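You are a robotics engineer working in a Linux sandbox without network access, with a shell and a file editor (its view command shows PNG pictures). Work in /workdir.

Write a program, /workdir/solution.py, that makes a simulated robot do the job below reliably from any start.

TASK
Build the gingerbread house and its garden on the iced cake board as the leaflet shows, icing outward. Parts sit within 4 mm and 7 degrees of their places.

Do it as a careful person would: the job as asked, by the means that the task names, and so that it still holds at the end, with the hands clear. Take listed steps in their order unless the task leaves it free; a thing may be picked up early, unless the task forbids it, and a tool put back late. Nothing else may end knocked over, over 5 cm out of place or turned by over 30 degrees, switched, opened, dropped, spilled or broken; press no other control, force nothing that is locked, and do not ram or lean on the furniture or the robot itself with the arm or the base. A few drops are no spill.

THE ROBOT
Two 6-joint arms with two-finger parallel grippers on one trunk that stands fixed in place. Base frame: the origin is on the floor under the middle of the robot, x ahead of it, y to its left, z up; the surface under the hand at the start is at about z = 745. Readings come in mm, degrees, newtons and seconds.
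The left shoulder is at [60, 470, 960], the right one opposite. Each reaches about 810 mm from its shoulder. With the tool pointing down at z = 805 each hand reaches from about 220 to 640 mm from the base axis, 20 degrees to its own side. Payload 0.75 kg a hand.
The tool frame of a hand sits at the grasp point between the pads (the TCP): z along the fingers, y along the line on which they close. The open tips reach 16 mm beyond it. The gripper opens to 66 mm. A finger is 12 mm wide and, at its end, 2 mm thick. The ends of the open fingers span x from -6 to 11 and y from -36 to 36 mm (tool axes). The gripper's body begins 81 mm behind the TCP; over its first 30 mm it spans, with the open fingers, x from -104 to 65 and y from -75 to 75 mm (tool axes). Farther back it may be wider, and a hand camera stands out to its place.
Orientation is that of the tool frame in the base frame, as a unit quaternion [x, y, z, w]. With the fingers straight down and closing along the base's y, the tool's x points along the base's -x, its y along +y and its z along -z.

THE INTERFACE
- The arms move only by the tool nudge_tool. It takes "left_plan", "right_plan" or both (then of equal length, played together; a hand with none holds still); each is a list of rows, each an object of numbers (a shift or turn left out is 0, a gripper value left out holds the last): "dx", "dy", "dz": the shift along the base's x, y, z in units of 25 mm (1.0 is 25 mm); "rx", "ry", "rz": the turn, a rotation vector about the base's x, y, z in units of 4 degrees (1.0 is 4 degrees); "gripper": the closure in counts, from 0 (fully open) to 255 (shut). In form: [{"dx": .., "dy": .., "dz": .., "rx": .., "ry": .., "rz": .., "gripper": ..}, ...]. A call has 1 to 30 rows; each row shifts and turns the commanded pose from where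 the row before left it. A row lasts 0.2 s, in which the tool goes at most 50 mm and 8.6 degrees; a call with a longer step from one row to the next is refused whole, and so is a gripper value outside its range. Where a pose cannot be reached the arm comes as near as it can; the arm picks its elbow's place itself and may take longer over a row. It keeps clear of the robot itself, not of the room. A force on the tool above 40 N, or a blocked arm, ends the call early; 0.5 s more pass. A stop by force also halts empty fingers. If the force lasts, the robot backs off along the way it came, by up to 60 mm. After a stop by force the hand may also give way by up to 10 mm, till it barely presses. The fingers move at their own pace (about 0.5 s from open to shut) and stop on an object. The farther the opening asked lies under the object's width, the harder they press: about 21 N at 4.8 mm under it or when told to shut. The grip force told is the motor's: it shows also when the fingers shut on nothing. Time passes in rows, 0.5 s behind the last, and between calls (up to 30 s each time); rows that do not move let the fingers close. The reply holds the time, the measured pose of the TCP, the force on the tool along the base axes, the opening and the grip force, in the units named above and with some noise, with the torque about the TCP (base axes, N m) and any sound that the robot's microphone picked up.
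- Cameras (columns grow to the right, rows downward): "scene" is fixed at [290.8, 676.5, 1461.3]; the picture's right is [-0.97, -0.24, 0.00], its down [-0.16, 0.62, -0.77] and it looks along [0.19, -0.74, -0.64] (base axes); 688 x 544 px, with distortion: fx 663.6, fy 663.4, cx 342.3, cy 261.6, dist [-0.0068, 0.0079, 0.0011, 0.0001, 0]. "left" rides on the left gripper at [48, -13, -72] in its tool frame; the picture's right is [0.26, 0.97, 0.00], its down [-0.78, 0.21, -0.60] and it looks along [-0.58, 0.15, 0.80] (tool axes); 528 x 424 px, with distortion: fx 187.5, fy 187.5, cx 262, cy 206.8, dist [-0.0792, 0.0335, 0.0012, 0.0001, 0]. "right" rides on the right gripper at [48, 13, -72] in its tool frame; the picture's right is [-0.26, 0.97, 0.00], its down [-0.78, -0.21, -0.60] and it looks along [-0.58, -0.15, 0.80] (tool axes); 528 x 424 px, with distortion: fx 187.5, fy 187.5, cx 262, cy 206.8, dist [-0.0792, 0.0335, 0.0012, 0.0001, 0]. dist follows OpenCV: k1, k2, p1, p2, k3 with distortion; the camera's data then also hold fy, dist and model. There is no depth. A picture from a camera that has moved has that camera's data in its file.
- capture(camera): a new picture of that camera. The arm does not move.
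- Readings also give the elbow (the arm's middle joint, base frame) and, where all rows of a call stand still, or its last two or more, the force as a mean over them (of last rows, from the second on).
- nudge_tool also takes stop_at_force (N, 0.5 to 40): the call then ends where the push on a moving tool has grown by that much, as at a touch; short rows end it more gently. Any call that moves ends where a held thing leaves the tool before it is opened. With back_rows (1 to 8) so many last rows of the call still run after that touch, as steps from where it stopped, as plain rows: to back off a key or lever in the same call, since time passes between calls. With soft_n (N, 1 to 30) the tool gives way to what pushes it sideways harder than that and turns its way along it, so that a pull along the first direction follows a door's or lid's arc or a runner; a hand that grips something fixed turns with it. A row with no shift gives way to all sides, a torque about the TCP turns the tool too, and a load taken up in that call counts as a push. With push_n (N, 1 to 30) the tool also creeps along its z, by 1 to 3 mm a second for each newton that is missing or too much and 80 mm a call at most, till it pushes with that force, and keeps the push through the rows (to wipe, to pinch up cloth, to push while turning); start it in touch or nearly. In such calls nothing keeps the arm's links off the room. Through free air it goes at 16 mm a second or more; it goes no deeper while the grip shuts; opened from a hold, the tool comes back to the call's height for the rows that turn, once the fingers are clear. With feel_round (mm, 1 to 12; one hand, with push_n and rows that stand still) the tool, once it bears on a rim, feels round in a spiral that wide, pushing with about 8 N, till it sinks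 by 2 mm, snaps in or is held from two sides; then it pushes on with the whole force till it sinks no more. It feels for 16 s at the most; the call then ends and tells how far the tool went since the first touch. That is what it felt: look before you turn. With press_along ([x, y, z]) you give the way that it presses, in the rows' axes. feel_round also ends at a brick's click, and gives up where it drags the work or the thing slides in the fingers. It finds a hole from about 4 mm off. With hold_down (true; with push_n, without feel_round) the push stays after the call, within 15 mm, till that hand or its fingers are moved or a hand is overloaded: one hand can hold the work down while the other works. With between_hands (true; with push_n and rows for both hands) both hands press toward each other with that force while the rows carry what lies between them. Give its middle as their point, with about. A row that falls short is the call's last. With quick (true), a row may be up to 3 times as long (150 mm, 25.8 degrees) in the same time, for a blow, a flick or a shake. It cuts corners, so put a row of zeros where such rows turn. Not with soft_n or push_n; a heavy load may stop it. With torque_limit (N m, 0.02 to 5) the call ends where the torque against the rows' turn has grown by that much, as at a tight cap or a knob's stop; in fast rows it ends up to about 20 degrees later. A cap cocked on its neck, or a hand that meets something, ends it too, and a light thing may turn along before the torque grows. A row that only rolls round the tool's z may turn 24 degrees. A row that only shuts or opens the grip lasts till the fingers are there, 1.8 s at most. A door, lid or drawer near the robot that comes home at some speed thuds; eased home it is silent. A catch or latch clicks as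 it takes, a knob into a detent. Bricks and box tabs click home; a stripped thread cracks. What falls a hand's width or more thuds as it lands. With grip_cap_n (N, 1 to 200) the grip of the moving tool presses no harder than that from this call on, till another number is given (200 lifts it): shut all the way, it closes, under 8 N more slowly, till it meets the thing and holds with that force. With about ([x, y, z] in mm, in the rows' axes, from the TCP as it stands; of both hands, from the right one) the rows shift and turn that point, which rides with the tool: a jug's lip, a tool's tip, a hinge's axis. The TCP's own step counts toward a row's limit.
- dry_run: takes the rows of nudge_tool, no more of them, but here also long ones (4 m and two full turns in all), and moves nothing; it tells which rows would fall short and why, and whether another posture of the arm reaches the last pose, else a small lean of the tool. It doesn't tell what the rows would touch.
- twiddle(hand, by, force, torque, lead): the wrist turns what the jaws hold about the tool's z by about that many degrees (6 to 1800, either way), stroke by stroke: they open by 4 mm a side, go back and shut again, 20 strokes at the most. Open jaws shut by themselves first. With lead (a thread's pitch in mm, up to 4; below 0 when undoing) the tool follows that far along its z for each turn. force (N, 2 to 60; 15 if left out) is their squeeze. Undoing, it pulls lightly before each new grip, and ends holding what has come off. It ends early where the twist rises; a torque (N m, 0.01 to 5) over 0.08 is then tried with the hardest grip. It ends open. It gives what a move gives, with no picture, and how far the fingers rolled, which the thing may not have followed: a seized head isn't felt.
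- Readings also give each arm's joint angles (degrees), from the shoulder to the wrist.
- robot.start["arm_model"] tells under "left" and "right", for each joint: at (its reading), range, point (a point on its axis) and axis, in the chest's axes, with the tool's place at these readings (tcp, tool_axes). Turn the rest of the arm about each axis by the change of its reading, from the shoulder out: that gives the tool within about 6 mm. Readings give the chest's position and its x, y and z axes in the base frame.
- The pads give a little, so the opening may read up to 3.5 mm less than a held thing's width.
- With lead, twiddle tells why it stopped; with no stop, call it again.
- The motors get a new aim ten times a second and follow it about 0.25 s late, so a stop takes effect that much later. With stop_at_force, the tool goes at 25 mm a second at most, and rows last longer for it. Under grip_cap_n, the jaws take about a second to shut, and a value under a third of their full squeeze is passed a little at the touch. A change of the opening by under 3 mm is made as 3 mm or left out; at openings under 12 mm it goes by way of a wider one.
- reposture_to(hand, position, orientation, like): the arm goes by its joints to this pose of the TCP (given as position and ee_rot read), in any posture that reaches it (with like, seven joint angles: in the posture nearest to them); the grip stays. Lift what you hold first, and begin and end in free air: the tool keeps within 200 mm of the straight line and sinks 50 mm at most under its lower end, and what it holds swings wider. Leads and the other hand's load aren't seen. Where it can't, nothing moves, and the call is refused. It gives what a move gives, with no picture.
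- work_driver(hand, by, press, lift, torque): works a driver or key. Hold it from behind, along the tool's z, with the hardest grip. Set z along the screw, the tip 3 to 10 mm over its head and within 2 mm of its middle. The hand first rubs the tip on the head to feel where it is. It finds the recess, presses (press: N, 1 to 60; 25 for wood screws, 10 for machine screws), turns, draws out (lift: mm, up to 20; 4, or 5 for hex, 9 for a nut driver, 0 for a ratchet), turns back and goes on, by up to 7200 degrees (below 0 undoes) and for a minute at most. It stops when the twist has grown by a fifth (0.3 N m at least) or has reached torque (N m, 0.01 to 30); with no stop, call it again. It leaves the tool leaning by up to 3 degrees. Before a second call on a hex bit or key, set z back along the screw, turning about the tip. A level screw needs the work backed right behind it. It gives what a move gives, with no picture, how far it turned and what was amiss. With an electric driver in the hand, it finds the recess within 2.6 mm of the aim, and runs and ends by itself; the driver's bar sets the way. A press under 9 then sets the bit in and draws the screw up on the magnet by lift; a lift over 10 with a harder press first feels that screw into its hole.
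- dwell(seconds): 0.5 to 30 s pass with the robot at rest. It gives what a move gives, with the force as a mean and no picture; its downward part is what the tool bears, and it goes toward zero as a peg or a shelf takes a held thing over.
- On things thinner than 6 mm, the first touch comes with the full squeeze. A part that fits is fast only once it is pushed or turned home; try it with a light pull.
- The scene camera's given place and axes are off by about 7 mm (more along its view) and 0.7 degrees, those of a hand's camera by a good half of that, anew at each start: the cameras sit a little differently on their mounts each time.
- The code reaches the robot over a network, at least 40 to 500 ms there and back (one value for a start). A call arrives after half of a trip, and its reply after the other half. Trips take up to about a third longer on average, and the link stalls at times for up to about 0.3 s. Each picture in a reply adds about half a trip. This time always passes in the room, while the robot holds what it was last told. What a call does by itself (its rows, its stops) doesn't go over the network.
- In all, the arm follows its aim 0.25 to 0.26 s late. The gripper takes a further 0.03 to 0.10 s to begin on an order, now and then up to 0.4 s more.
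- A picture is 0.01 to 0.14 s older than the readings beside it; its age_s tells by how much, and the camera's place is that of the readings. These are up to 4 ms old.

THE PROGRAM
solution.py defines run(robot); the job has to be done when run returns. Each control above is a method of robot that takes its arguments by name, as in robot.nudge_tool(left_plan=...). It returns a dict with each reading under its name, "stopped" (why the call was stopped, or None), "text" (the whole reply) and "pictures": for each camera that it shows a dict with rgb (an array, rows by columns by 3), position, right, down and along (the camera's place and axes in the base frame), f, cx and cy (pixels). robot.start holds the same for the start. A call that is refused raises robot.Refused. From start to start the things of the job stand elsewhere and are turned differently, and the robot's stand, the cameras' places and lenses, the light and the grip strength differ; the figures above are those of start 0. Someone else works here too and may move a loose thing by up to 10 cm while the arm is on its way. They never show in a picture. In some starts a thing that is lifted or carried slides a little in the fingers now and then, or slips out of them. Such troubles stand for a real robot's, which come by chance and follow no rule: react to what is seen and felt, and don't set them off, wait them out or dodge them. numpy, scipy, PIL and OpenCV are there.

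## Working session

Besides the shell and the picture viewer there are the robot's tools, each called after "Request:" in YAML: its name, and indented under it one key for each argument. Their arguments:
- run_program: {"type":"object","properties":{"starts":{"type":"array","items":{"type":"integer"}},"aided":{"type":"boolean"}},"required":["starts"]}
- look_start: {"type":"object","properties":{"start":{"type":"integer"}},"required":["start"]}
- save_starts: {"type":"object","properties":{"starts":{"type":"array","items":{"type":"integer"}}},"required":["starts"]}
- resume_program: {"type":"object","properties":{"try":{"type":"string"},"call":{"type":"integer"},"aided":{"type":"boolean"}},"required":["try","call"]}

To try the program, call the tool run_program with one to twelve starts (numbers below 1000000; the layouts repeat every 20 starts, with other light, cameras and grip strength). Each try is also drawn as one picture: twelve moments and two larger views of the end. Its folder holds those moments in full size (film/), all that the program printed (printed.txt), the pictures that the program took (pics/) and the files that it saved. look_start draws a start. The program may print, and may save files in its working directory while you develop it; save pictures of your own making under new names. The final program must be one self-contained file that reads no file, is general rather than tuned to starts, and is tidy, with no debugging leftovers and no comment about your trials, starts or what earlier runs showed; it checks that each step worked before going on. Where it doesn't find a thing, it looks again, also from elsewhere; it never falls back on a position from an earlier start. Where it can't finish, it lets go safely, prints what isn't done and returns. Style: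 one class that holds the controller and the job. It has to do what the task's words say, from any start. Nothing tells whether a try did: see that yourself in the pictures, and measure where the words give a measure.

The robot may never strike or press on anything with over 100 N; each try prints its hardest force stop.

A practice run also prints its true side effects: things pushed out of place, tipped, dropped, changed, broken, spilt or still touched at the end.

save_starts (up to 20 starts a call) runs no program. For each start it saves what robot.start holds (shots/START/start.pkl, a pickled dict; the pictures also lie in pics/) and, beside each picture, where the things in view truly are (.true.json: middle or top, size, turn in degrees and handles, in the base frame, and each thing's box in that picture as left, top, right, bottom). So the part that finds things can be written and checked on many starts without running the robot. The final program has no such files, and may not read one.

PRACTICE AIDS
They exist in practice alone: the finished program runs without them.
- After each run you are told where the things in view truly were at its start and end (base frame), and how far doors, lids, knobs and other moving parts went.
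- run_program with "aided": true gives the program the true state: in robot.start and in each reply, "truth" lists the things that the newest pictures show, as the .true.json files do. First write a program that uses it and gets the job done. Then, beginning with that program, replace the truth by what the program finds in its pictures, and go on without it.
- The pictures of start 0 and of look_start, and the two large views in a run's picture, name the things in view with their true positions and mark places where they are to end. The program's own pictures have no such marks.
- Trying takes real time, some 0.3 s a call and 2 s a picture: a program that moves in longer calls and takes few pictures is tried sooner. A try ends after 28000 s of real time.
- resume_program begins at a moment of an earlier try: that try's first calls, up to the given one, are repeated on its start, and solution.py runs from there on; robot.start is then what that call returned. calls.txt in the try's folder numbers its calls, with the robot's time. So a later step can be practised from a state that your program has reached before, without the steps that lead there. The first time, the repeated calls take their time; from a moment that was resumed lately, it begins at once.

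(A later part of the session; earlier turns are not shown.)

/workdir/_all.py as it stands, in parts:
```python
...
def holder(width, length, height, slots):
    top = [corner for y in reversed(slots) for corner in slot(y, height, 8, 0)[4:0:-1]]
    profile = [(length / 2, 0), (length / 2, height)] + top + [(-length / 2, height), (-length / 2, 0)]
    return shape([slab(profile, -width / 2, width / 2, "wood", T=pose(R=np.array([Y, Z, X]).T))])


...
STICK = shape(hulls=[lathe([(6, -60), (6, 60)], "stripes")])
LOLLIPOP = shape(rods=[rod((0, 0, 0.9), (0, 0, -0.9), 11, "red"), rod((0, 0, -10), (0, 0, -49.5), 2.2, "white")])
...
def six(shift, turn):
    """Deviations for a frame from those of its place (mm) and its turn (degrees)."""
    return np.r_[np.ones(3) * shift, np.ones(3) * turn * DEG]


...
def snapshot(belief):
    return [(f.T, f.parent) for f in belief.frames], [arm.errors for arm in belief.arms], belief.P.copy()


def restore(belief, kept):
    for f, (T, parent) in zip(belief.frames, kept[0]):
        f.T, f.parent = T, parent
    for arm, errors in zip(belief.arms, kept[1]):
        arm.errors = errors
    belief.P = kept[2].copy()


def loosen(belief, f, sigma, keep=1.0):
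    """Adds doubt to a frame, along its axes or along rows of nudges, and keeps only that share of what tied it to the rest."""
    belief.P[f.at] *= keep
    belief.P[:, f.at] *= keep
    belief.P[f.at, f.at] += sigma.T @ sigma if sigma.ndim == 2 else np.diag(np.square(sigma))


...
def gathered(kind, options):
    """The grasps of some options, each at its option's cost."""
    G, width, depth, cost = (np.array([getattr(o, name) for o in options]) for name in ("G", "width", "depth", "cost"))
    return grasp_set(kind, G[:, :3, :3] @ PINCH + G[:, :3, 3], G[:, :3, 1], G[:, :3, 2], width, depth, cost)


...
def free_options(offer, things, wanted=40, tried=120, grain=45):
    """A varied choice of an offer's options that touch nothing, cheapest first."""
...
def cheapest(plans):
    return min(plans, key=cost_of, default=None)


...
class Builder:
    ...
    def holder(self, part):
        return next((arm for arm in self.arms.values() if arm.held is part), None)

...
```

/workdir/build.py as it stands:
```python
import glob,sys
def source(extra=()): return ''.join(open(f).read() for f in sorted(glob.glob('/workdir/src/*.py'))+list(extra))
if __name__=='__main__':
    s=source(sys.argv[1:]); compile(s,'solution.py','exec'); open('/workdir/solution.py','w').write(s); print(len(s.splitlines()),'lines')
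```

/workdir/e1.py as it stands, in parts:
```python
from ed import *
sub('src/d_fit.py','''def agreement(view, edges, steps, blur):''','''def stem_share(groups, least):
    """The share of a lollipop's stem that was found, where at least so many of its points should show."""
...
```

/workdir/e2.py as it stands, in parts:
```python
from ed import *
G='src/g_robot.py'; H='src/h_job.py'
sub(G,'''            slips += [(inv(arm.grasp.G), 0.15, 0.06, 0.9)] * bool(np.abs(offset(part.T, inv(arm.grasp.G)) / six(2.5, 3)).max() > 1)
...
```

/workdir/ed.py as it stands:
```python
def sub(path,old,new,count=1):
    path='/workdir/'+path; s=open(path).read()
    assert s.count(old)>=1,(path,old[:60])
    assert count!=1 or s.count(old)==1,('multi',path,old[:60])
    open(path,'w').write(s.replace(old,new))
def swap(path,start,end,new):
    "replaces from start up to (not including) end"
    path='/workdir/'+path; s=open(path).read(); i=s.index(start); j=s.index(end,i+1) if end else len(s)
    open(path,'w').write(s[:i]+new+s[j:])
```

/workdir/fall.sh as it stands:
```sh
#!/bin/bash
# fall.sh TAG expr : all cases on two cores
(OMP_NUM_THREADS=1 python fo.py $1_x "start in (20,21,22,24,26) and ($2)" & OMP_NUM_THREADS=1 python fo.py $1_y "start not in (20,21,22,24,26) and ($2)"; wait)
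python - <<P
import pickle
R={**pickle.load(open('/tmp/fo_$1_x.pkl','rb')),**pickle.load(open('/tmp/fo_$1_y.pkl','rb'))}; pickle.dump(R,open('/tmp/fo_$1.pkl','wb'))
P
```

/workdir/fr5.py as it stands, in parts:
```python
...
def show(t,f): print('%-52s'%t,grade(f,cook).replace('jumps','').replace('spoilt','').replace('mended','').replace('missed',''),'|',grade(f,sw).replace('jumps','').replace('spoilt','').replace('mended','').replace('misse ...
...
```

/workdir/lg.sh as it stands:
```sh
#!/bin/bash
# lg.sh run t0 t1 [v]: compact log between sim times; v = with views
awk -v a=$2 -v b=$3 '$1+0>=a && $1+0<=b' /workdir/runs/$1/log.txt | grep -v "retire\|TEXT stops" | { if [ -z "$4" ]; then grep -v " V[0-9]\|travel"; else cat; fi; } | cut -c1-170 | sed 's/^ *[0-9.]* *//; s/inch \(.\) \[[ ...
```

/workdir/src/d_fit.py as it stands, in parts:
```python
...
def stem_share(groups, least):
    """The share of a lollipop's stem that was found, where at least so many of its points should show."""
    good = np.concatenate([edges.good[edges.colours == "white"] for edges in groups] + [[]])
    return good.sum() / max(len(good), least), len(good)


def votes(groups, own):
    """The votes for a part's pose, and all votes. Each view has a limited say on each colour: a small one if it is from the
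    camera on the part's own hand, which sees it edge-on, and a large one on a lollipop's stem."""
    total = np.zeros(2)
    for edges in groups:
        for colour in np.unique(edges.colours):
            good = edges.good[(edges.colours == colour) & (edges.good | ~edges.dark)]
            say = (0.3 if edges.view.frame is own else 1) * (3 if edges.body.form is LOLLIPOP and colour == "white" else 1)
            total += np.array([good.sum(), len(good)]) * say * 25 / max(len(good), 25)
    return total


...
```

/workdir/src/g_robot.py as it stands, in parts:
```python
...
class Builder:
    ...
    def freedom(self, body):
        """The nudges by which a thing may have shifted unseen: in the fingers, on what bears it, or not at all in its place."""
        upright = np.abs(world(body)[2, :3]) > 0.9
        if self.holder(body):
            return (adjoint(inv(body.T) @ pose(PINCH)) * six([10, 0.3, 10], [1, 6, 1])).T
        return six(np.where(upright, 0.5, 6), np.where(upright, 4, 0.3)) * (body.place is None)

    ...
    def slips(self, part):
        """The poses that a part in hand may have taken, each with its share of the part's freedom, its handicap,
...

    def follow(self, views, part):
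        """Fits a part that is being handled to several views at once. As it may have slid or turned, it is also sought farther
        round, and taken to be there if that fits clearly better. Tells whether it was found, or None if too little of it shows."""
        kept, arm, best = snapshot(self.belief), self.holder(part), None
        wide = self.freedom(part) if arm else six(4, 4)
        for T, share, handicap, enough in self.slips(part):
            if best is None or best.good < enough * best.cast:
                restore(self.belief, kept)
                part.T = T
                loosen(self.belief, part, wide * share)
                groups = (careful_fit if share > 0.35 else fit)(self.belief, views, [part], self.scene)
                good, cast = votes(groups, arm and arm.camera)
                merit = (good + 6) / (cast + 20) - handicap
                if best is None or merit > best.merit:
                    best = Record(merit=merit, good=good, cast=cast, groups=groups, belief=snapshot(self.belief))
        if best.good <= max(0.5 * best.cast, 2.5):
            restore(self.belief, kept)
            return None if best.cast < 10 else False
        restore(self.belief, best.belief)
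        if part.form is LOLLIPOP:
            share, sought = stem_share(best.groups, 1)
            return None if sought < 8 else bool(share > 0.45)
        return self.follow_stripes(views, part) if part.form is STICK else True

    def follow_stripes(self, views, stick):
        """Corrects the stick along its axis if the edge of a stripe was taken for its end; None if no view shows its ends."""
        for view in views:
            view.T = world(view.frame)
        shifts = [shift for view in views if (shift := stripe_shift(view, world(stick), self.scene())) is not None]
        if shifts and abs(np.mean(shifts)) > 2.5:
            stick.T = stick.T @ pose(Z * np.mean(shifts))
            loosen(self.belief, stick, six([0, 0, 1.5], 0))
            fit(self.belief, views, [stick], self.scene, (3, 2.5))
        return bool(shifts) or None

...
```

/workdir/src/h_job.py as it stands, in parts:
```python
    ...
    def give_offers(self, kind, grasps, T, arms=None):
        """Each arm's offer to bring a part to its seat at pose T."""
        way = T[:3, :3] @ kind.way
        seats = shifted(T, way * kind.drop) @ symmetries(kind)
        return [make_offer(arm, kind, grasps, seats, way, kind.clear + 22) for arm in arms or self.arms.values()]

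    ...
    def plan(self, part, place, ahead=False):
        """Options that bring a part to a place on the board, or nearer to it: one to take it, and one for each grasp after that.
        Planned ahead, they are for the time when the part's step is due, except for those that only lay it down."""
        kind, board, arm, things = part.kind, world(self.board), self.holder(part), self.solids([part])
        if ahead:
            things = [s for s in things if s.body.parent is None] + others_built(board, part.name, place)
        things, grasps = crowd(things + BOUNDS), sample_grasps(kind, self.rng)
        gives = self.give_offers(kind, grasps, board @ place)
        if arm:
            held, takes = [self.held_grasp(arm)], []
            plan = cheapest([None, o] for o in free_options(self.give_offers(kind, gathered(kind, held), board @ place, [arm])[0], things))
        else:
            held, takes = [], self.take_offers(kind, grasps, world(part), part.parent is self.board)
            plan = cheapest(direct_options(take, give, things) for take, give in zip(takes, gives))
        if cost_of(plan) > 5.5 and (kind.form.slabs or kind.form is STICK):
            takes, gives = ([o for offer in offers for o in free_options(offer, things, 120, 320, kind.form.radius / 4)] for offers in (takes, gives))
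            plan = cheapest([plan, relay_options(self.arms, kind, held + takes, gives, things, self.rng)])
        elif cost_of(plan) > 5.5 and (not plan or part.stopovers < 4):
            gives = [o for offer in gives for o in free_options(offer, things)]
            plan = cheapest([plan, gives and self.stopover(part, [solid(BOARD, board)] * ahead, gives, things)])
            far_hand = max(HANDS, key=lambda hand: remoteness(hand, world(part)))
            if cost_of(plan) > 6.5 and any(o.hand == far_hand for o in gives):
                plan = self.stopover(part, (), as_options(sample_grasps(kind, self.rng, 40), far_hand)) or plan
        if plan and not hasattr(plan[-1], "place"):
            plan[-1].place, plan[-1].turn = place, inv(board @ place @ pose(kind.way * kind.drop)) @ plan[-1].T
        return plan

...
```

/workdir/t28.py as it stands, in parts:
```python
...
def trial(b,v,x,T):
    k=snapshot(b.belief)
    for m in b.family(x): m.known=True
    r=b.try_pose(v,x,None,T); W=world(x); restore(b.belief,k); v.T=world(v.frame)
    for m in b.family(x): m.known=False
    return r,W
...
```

```bash
cd /workdir && python cases.py $(ls runs | grep ^019) | tail -3; ./fall.sh l0 "name=='lollipop'"; python - <<'E'
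from ed import *
p='src/g_robot.py'
swap(p,"    def follow(self, views, part):","    def follow_stripes(",'''    def follow(self, views, part):
        """Fits a part that is being handled to several views at once. As it may have slid or turned, it is also sought farther
        round, and taken to be there if that fits clearly better. Tells whether it was found, or None if too little of it shows."""
        kept, arm, trials = snapshot(self.belief), self.holder(part), []
        wide = self.freedom(part) if arm else six(4, 4)
        for T, share, handicap, enough in self.slips(part):
            if not trials or best.good < enough * best.cast or best.stem is False:
                restore(self.belief, kept)
                part.T = T
                loosen(self.belief, part, wide * share)
                groups = (careful_fit if share > 0.35 else fit)(self.belief, views, [part], self.scene)
                (good, cast), stem = votes(groups, arm and arm.camera), stem_verdict(groups) if part.form is LOLLIPOP else True
                merit = (good + 6) / (cast + 20) - handicap + 0.1 * bool(stem and trials and trials[0].stem is False)
                trials.append(Record(merit=merit, good=good, cast=cast, stem=stem, belief=snapshot(self.belief)))
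                best = max(trials, key=lambda trial: trial.merit)
        if best.good <= max(0.5 * best.cast, 2.5):
            restore(self.belief, kept)
            return None if best.cast < 10 else False
        restore(self.belief, best.belief)
        return self.follow_stripes(views, part) if part.form is STICK else best.stem

''')
sub('src/d_fit.py','''def votes(groups, own):''','''def stem_verdict(groups):
    """Whether a lollipop's stem was found, or None if too little of it should show."""
    share, sought = stem_share(groups, 1)
    return None if sought < 8 else bool(share > 0.45)


def votes(groups, own):''')
E
./fall.sh l1 "name=='lollipop'"; python fa.py l0 l1 v
```

```text
019_start55 107 103 16
019_start57 69 69 6
019_start58 104 102 16
148 cases, cpu 49
361 cases, cpu 102
148 cases, cpu 47
361 cases, cpu 96
lollipop    | n359 med 1.38 p90 25.8 found&>5: 30 spoilt 8 lost&<4: 8 lost 66 cpu 0.38 | n359 med 1.38 p90 25.8 found&>5: 36 spoilt 10 lost&<4: 5 lost 57 cpu 0.36
21 289 lollipop put H e0 7.7 ! e7.7 mv0.0 13/43>1:30/57  =>  F e12.8 mv16.5 13/43>1:30/57
24 300 lollipop put H e0 12.3 ! e12.6 mv0.5 33/59>1:34/54  =>  F e9.9 mv6.2 33/59>1:34/54
24 306 lollipop put H e0 11.0 ! e10.7 mv0.7 30/58>1:38/61  =>  F e10.1 mv2.7 30/58>1:38/61
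24 309 lollipop put H e0 11.2 ! e10.8 mv0.7 31/61>1:53/95  =>  F e4.9 mv35.1 31/61>1:53/95
24 318 lollipop put H e0 14.0 ! e4.0 mv27.6 24/62>1:41/66  =>  F e8.1 mv44.7 24/62>1:41/66
24 321 lollipop put H e0 13.8 ! e14.1 mv0.7 29/52>1:68/99  =>  F e3.3 mv34.6 29/52>1:68/99
24 330 lollipop put H e0 17.7 F e0.8 mv39.5 27/46>1:70/93  =>  F e17.5 mv1.5 27/46>1:31/47
22 244 lollipop put H e0 2.9 ! e2.4 mv1.7 80/116>1:91/117  =>  F e0.5 mv5.5 80/116>1:91/117
22 247 lollipop put H e0 2.1 ! e1.2 mv2.1 67/111>1:79/114  =>  F e0.8 mv5.0 67/111>1:79/114
25 257 lollipop put H e0 3.7 ! e3.7 mv0.0 11/30>1:16/30  =>  F e6.2 mv10.6 11/30>1:16/30
25 286 lollipop put H e0 26.0 ! e26.0 mv0.0 14/30>1:16/25  =>  F e30.5 mv22.7 14/30>1:16/25
25 422 lollipop put H e0 27.0 ? e37.4 mv41.4 24/96>1:20/39  =>  ! e27.0 mv0.0 24/96>1:20/39
25 441 lollipop pick H e0 25.5 ! e25.5 mv0.0 11/30>1:17/29  =>  F e15.7 mv27.6 11/30>1:17/29
```

```bash
cd /workdir && python - <<'E'
from ed import *
p='src/g_robot.py'
sub(p,"0.1 * bool(stem and trials and trials[0].stem is False)","0.1 * bool(stem and good > 0.68 * cast and trials and trials[0].stem is False)")
E
./fall.sh l2 "name=='lollipop'"; python fa.py l0 l2 v; ./lg.sh 019_start57 925 990 v | cut -c1-330
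```

```text
148 cases, cpu 41
361 cases, cpu 90
lollipop    | n359 med 1.38 p90 25.8 found&>5: 30 spoilt 8 lost&<4: 8 lost 66 cpu 0.38 | n359 med 1.36 p90 25.8 found&>5: 30 spoilt 8 lost&<4: 6 lost 63 cpu 0.33
24 321 lollipop put H e0 13.8 ! e14.1 mv0.7 29/52>1:68/99  =>  F e3.3 mv34.6 29/52>1:68/99
22 244 lollipop put H e0 2.9 ! e2.4 mv1.7 80/116>1:91/117  =>  F e0.5 mv5.5 80/116>1:91/117
22 247 lollipop put H e0 2.1 ! e1.2 mv2.1 67/111>1:79/114  =>  F e0.8 mv5.0 67/111>1:79/114
gl 53.7 n6 [0. 0.3 0.2] 0.2deg; 
gap l 0 -> 5.5 grip 16.1
gl 44.0 n5 [-1.1 0.1 -2.6] 0.6deg; V140 l panel rac 250/261 0.2; roof 72/74 0.5; V141 s panel rac 107/110 0.3; roof 10/11 0.3; 
FOLLOW 15/24 ->5 23/26 moved 8.3 1.2deg
gl 10.1 n2 [-1.1 -0.8 -1.5] 0.2deg; 
SETBACK2 the roof has slid in the fingers
PRINT Setback: the roof has slid in the fingers.
#649 plan roof [-73.9 32. 59.1]
PLAN held l@[5. -1. 79.] tilt 48 depth 40 cost 0.9 
#649 put roof left
#649 travel left 
#649 travel right 
V142 l board 93/94 0.6; wall 22/24 0.5; door gabl 15/19 0.6; window ga 87/114 0.6; V143 s board 162/184 0.1; wall 10/10 0.1; window ga 18/19 0.2; 
FOLLOW 10/15 ->4 13/16 moved 8.6 2.0deg
#657 watch right
#657 travel right 
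V144 l board 96/98 0.2; wall 22/26 0.2; door gabl 18/19 0.7; window ga 79/111 1.2; V145 r board 202/214 0.6; wall 18/18 0.7; door gabl 51/53 0.8; window ga 47/67 0.8; V146 s board 158/184 0.2; wall 10/10 0.2; window ga 18/19 0.2; 
FOLLOW 32/41 moved 0.6 0.4deg
S h 32.8 top 32.9 (0.8 6.6) ang 1.7 doubt 1.4 ERR [-0.6 -0.2 -0.2]
#661 watch right
#661 travel right 
V147 l board 106/106 0.3; wall 23/26 0.2; door gabl 19/20 0.6; window ga 81/110 1.0; V148 r board 70/74 0.9; wall 14/15 0.8; window ga 10/12 0.6; V149 s board 100/122 0.2; wall 10/10 0.3; window ga 7/10 0.2; 
FOLLOW 25/32 ->6 27/32 moved 0.3 0.5deg
S h 33.0 top 33.4 (1.1 7.3) ang 1.9 doubt 1.2 ERR [-0.4 0.3 -0.2]
SETBACK3 the roof has slid in the fingers
PRINT Setback: the roof has slid in the fingers.
gl 3.9 n1 [-0.2 1.4 -1.7] 0.7deg; 
#669 plan roof [-73.9 32. 59.1]
PLAN held l@[6. 0. 70.] tilt 47 depth 40 cost 0.9 
#669 put roof left
#669 travel left 
V150 l board 104/105 0.2; wall 26/28 0.2; door gabl 37/37 0.6; window ga 79/101 0.1; V151 s board 107/127 0.1; wall 10/10 0.1; window ga 7/10 0.1; 
FOLLOW 4/7 moved 0.1 0.3deg
#673 watch right
#673 travel right 
```

```bash
cd /workdir && grep -hE "SETBACK|STOPPED" runs/01[6789]_start*/log.txt | sed -E 's/^ *[0-9.]+ +//; s/SETBACK[0-9]* //' | sort | uniq -c | sort -rn | head -50; ./lg.sh 019_start53 840 935 | cut -c1-300
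```

```text
     20 no free way for the left arm
     19 the white tree does not go in
     17 no grasp brings the green tree to its place
     16 the roof does not go in
     13 the lollipop does not go in
     13 no grasp brings the stick to its place
      9 the lollipop does not sit in its place
      7 no free way for the right arm
      5 the roof is not where it was
      5 no place for the left camera
      4 the white tree is not where it was
      4 the white tree has slid in the fingers
      4 the stick is not where it was
      4 the right arm refused: it found no way there; nothing moved
      4 the left arm refused: it found no way there; nothing moved
      4 no grasp brings the lollipop to its place
      3 the wall has slid in the fingers
      3 the wall does not go in
      3 the roof does not sit in its place
      3 the right arm was stopped: stopped (right hand): the force on the tool passed its limit at 46 N (the readings are from after the stop); the commanded pose is now the measured one
      3 the red gumdrop is not where it was
      3 the lollipop is not where it was
      3 STOPPED stopped (right hand): the force on the tool passed its limit at 46 N (the readings are from after the stop); the commanded pose is now the measured one
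      2 the yellow gumdrop is not where it was
      2 the white tree does not sit in its place
      2 the stick does not sit in its place
      2 the roof has slid in the fingers
      2 the right arm was stopped: stopped (right hand): the force on the tool passed its limit at 47 N (the readings are from after the stop); the commanded pose is now the measured one
      2 the right arm was stopped: stopped (right hand): the force on the tool passed its limit at 44 N (the readings are from after the stop); the commanded pose is now the measured one
      2 the lollipop is not seen in the fingers
      2 the lollipop has slid in the fingers
      2 the left arm does not reach
      2 the green gumdrop does not sit in its place
      2 something is in the way of the right hand
      2 STOPPED stopped (right hand): the force on the tool passed its limit at 47 N (the readings are from after the stop); the commanded pose is now the measured one
      2 STOPPED stopped (right hand): the force on the tool passed its limit at 44 N (the readings are from after the stop); the commanded pose is now the measured one
      1 the wall does not sit in its place
      1 the stick has slid in the fingers
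      1 the right arm was stopped: stopped (right hand): the held thing left the tool; the commanded pose is now the measured one
      1 the right arm was stopped: stopped (right hand): the force on the tool passed its limit at 49 N (the readings are from after the stop); the commanded pose is now the measured one
      1 the right arm was stopped: stopped (right hand): the force on the tool passed its limit at 48 N (the readings are from after the stop); the commanded pose is now the measured one
      1 the right arm was stopped: stopped (right hand): the force on the tool passed its limit at 45 N (the readings are from after the stop); the commanded pose is now the measured one
      1 the right arm was stopped: stopped (right hand): the force on the tool passed its limit at 40 N (the readings are from after the stop); the commanded pose is now the measured one
      1 the left arm was stopped: stopped (left hand): the held thing left the tool; the commanded pose is now the measured one
      1 the green tree has slid in the fingers
      1 the green gumdrop is not where it was
      1 the door gable has slid in the fingers
      1 something is in the way of the left hand
      1 STOPPED stopped (right hand): the held thing left the tool; the commanded pose is now the measured one
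      1 STOPPED stopped (right hand): the force on the tool passed its limit at 49 N (the readings are from after the stop); the commanded pose is now the measured one
FOLLOW 43/48 moved 3.6 0.8deg
S h 28.0 top 28.1 (-0.5 -3.2) ang 0.9 doubt 0.9 ERR [0.6 0.4 -3.8]
gr 21.3 n3 [0.9 -0.9 0.1] 0.5deg; gr 1.3 n1 [-0.3 -0.2 -1.1] 0.5deg; h2.7 (0.8 -0.2); 
FOLLOW 40/48 ->1 46/49 moved 1.7 0.3deg
S h 2.6 top 2.7 (0.6 1.9) ang 0.4 doubt 0.6 ERR [-0.1 0.2 -1.5]
gap r 21.0 -> 21.0 grip 0.1
gr 30.1 n4 [-1.1 0.5 -1.8] 0.4deg; 
FOLLOW 67/75 moved 1.9 0.3deg
S h 0.6 top 0.7 (0.8 3.5) ang 0.6 doubt 0.6 ERR [0.6 0.4 -0.1]
#603 watch left
FOLLOW 67/74 moved 0.3 0.7deg
S h 0.4 top 1.0 (0.7 3.3) ang 0.9 doubt 0.8 ERR [0.6 0.1 -0.2]
#609 watch left
FOLLOW 67/75 moved 0.3 0.7deg
S h 0.6 top 0.7 (0.6 3.3) ang 0.6 doubt 0.6 ERR [0.5 0.4 -0.3]
SETBACK1 the stick does not sit in its place
PRINT Setback: the stick does not sit in its place.
#615 plan stick [0. 32. 134.]
PLAN r@[-0. 1. 4.] tilt 2 depth 14 r@[-0. 1. 4.] tilt 2 depth 14 cost 0.4 
#615 pick stick right
gr 6.9 n2 [-0.6 0. -0.8] 0.3deg; gr 27.3 n4 [0.4 -0.5 0.5] 0.2deg; 
gap r 0 -> 11.0 grip 14.1
gr 26.0 n4 [-0.9 -0.1 0.2] 0.3deg; 
FOLLOW 19/23 ?? moved 0.9 0.2deg
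#632 put stick right
FOLLOW 19/23 ?? moved 0.1 0.1deg
#635 watch left
FOLLOW 31/48 ->2 34/46 moved 0.0 0.1deg
S h 26.8 top 26.9 (0.1 1.1) ang 0.1 doubt 1.0 ERR [-0.2 -0.1 -0.4]
```

```bash
cd /workdir && for f in $(grep -l "held thing left" runs/*/log.txt); do echo "== $f"; grep -B12 -A6 "STOPPED.*held thing left" $f | grep -v " V[0-9]" | cut -c1-170 | tail -14; done; grep -h "TEXT" runs/01[789]_start*/log.txt | sed -E 's/^ *[0-9.]+ +//' | sort | uniq -c | sort -rn | head
```

```text
== runs/017_start19/log.txt
1229.0  SIGHT h -0.4 top -0.4 (0.2 -0.4) ang 0.6 doubt 0.7 ERR [-1.  -1.1 -0.2]
1229.0 #797 plan green gumdrop [ 70. -84.   0.]
1229.0 PLAN r@[ 0. -0. 12.] tilt 8 depth 16 r@[ 0. -0. 12.] tilt 8 depth 16 cost 1.6 stopover at [387.9  38.  758.5]
1229.0 #797 pick green gumdrop right
1229.0  #797 travel right  31 True
1240.8  glide r 5.6 n2 miss [0.9 0.2 0.4] 0.2deg F [4. 2. 6.] gap 30.1
1244.8  glide r 30.5 n4 miss [-0.2  0.2 -0.1] 0.4deg F [2. 1. 5.] gap 30.1
1248.6  gap r 0 -> 21.8 grip 5.6
1251.6  STOPPED stopped (right hand): the held thing left the tool; the commanded pose is now the measured one
1251.6  TEXT stopped (right hand): the held thing left the tool; the commanded pose is now the measured one
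1251.6  SETBACK2 the right arm was stopped: stopped (right hand): the held thing left the tool; the commanded pose is now the measured one
1251.6 PRINT Setback: the right arm was stopped: stopped (right hand): the held thing left the tool; the commanded pose is now the measured one.
1251.6 #811 retire left
1251.6  #811 travel left 
== runs/018_start21/log.txt
 750.5   glide l 25.0 n3 miss [-0.2 -0.1  0. ] 0.6deg F [-3.  1. -8.] gap 19.8
 750.5 #550 plan roof [-73.9  32.   59.1]
 750.5 PLAN l@[ 5.  0. 81.] tilt 10 depth 27 r@[-59.   0.  83.] tilt 78 depth 14 cost 5.8 
 750.5 #550 pick roof left
 750.5  #550 travel left  16 True
 762.1  glide l 6.8 n2 miss [-0.4  0.9  1.1] 0.3deg F [-10.   1.   2.] gap 15.6
 766.3  glide l 41.8 n5 miss [-0.4 -0.   0.2] 0.4deg F [ 7. -0.  6.] gap 15.6
 769.7  gap l 0 -> 6.0 grip 17.1
 772.9  STOPPED stopped (left hand): the held thing left the tool; the commanded pose is now the measured one
 772.9  TEXT stopped (left hand): the held thing left the tool; the commanded pose is now the measured one
 772.9  SETBACK0 the left arm was stopped: stopped (left hand): the held thing left the tool; the commanded pose is now the measured one
 772.9 PRINT Setback: the left arm was stopped: stopped (left hand): the held thing left the tool; the commanded pose is now the measured one.
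 772.9 #567 plan roof [-73.9  32.   59.1]
 772.9 PLAN l@[ 0.  0. 72.] tilt 8 depth 36 r@[-59.   0.  70.] tilt 79 depth 13 cost 5.5 
      1 TEXT stopped (right hand): the held thing left the tool; the commanded pose is now the measured one
      1 TEXT stopped (left hand): the held thing left the tool; the commanded pose is now the measured one
```

```bash
cd /workdir && python - <<'E'
from ed import *
p='src/h_job.py'
sub(p,"""            plan = cheapest([None, o] for o in free_options(self.give_offers(kind, gathered(kind, held), board @ place, [arm])[0], things))
""","""            offer = self.give_offers(kind, gathered(kind, held), board @ place, [arm])[0]
            offer.cost += 3 * max(arm.tries - 1, 0)
            plan = cheapest([None, o] for o in free_options(offer, things))
""")
E
grep -n "tries" src/*.py | cut -c1-160; python build.py hooks.py exp.py; (OMP_NUM_THREADS=1 timeout 560 python fake.py 17 > /tmp/f3.txt 2>&1 & OMP_NUM_THREADS=1 timeout 560 python fake.py 10 > /tmp/f8.txt 2>&1; wait; cat /tmp/f3.txt /tmp/f8.txt; grep -A14 "plan stick" /tmp/fake17/log.txt | grep -v " V[0-9]" | head -5;  grep -A70 "put stick" /tmp/fake17/log.txt | grep -E "SIGHT|inch|SETB" | head; grep -c SETBACK /tmp/fake1[07]/log.txt)
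```

```text
src/f_plan.py:100:def symmetries(kind):
src/g_robot.py:19:PATIENCE = 14  # how many tries in a row may bring no part into its place
src/g_robot.py:90:                             tries=0, exit=None, aim=None, band=np.zeros(12), band_P=np.diag(BAND_DOUBT ** 2), band_at=q)
src/h_job.py:73:        arm.held, arm.taken, arm.tries = part, part.T, 0
src/h_job.py:134:        D = min((D @ turn for turn in symmetries(part.kind)), key=lambda T: -np.trace(T))
src/h_job.py:196:        arm.tries += 1
src/h_job.py:282:        seats = shifted(T, way * kind.drop) @ symmetries(kind)
src/h_job.py:297:        kind, arm, turns, things = part.kind, self.holder(part), symmetries(part.kind), crowd(self.solids([part]) + BOUNDS)
src/h_job.py:340:            offer.cost += 3 * max(arm.tries - 1, 0)
src/h_job.py:475:        for part in [arm.held for arm in self.arms.values() if arm.held and arm.tries > 1 and not arm.held.form.slabs]:
2748 lines
The house and its garden are b | placed 16 setbacks 0 calls 1133 cpu 122
The house and its garden are b | placed 16 setbacks 0 calls 1274 cpu 191
 581.9 #548 plan stick [  0.  32. 134.]
 581.9 (plan took 5.6s cpu)
 581.9 PLAN r@[-0.  1.  2.] tilt 4 depth 14 l@[  0.  -1. -33.] tilt 13 depth 14 cost 3.1 
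 581.9 #548 pick stick right
 581.9  #548 travel right  21 True
 664.7  SIGHT h 26.0 top 26.0 (-0.0 -0.0) ang 0.0 doubt 0.7 
 667.9  inch h 3.0 (0.2 0.1)
 667.9  SIGHT h 3.0 top 3.2 (0.2 0.1) ang 0.2 doubt 0.8 
 672.4  SIGHT h 0.0 top 0.2 (0.2 0.1) ang 0.2 doubt 0.7 
/tmp/fake10/log.txt:0
/tmp/fake17/log.txt:0
```

```bash
cd /workdir && cp -r src old/src_020
```

```text
(no output)
```

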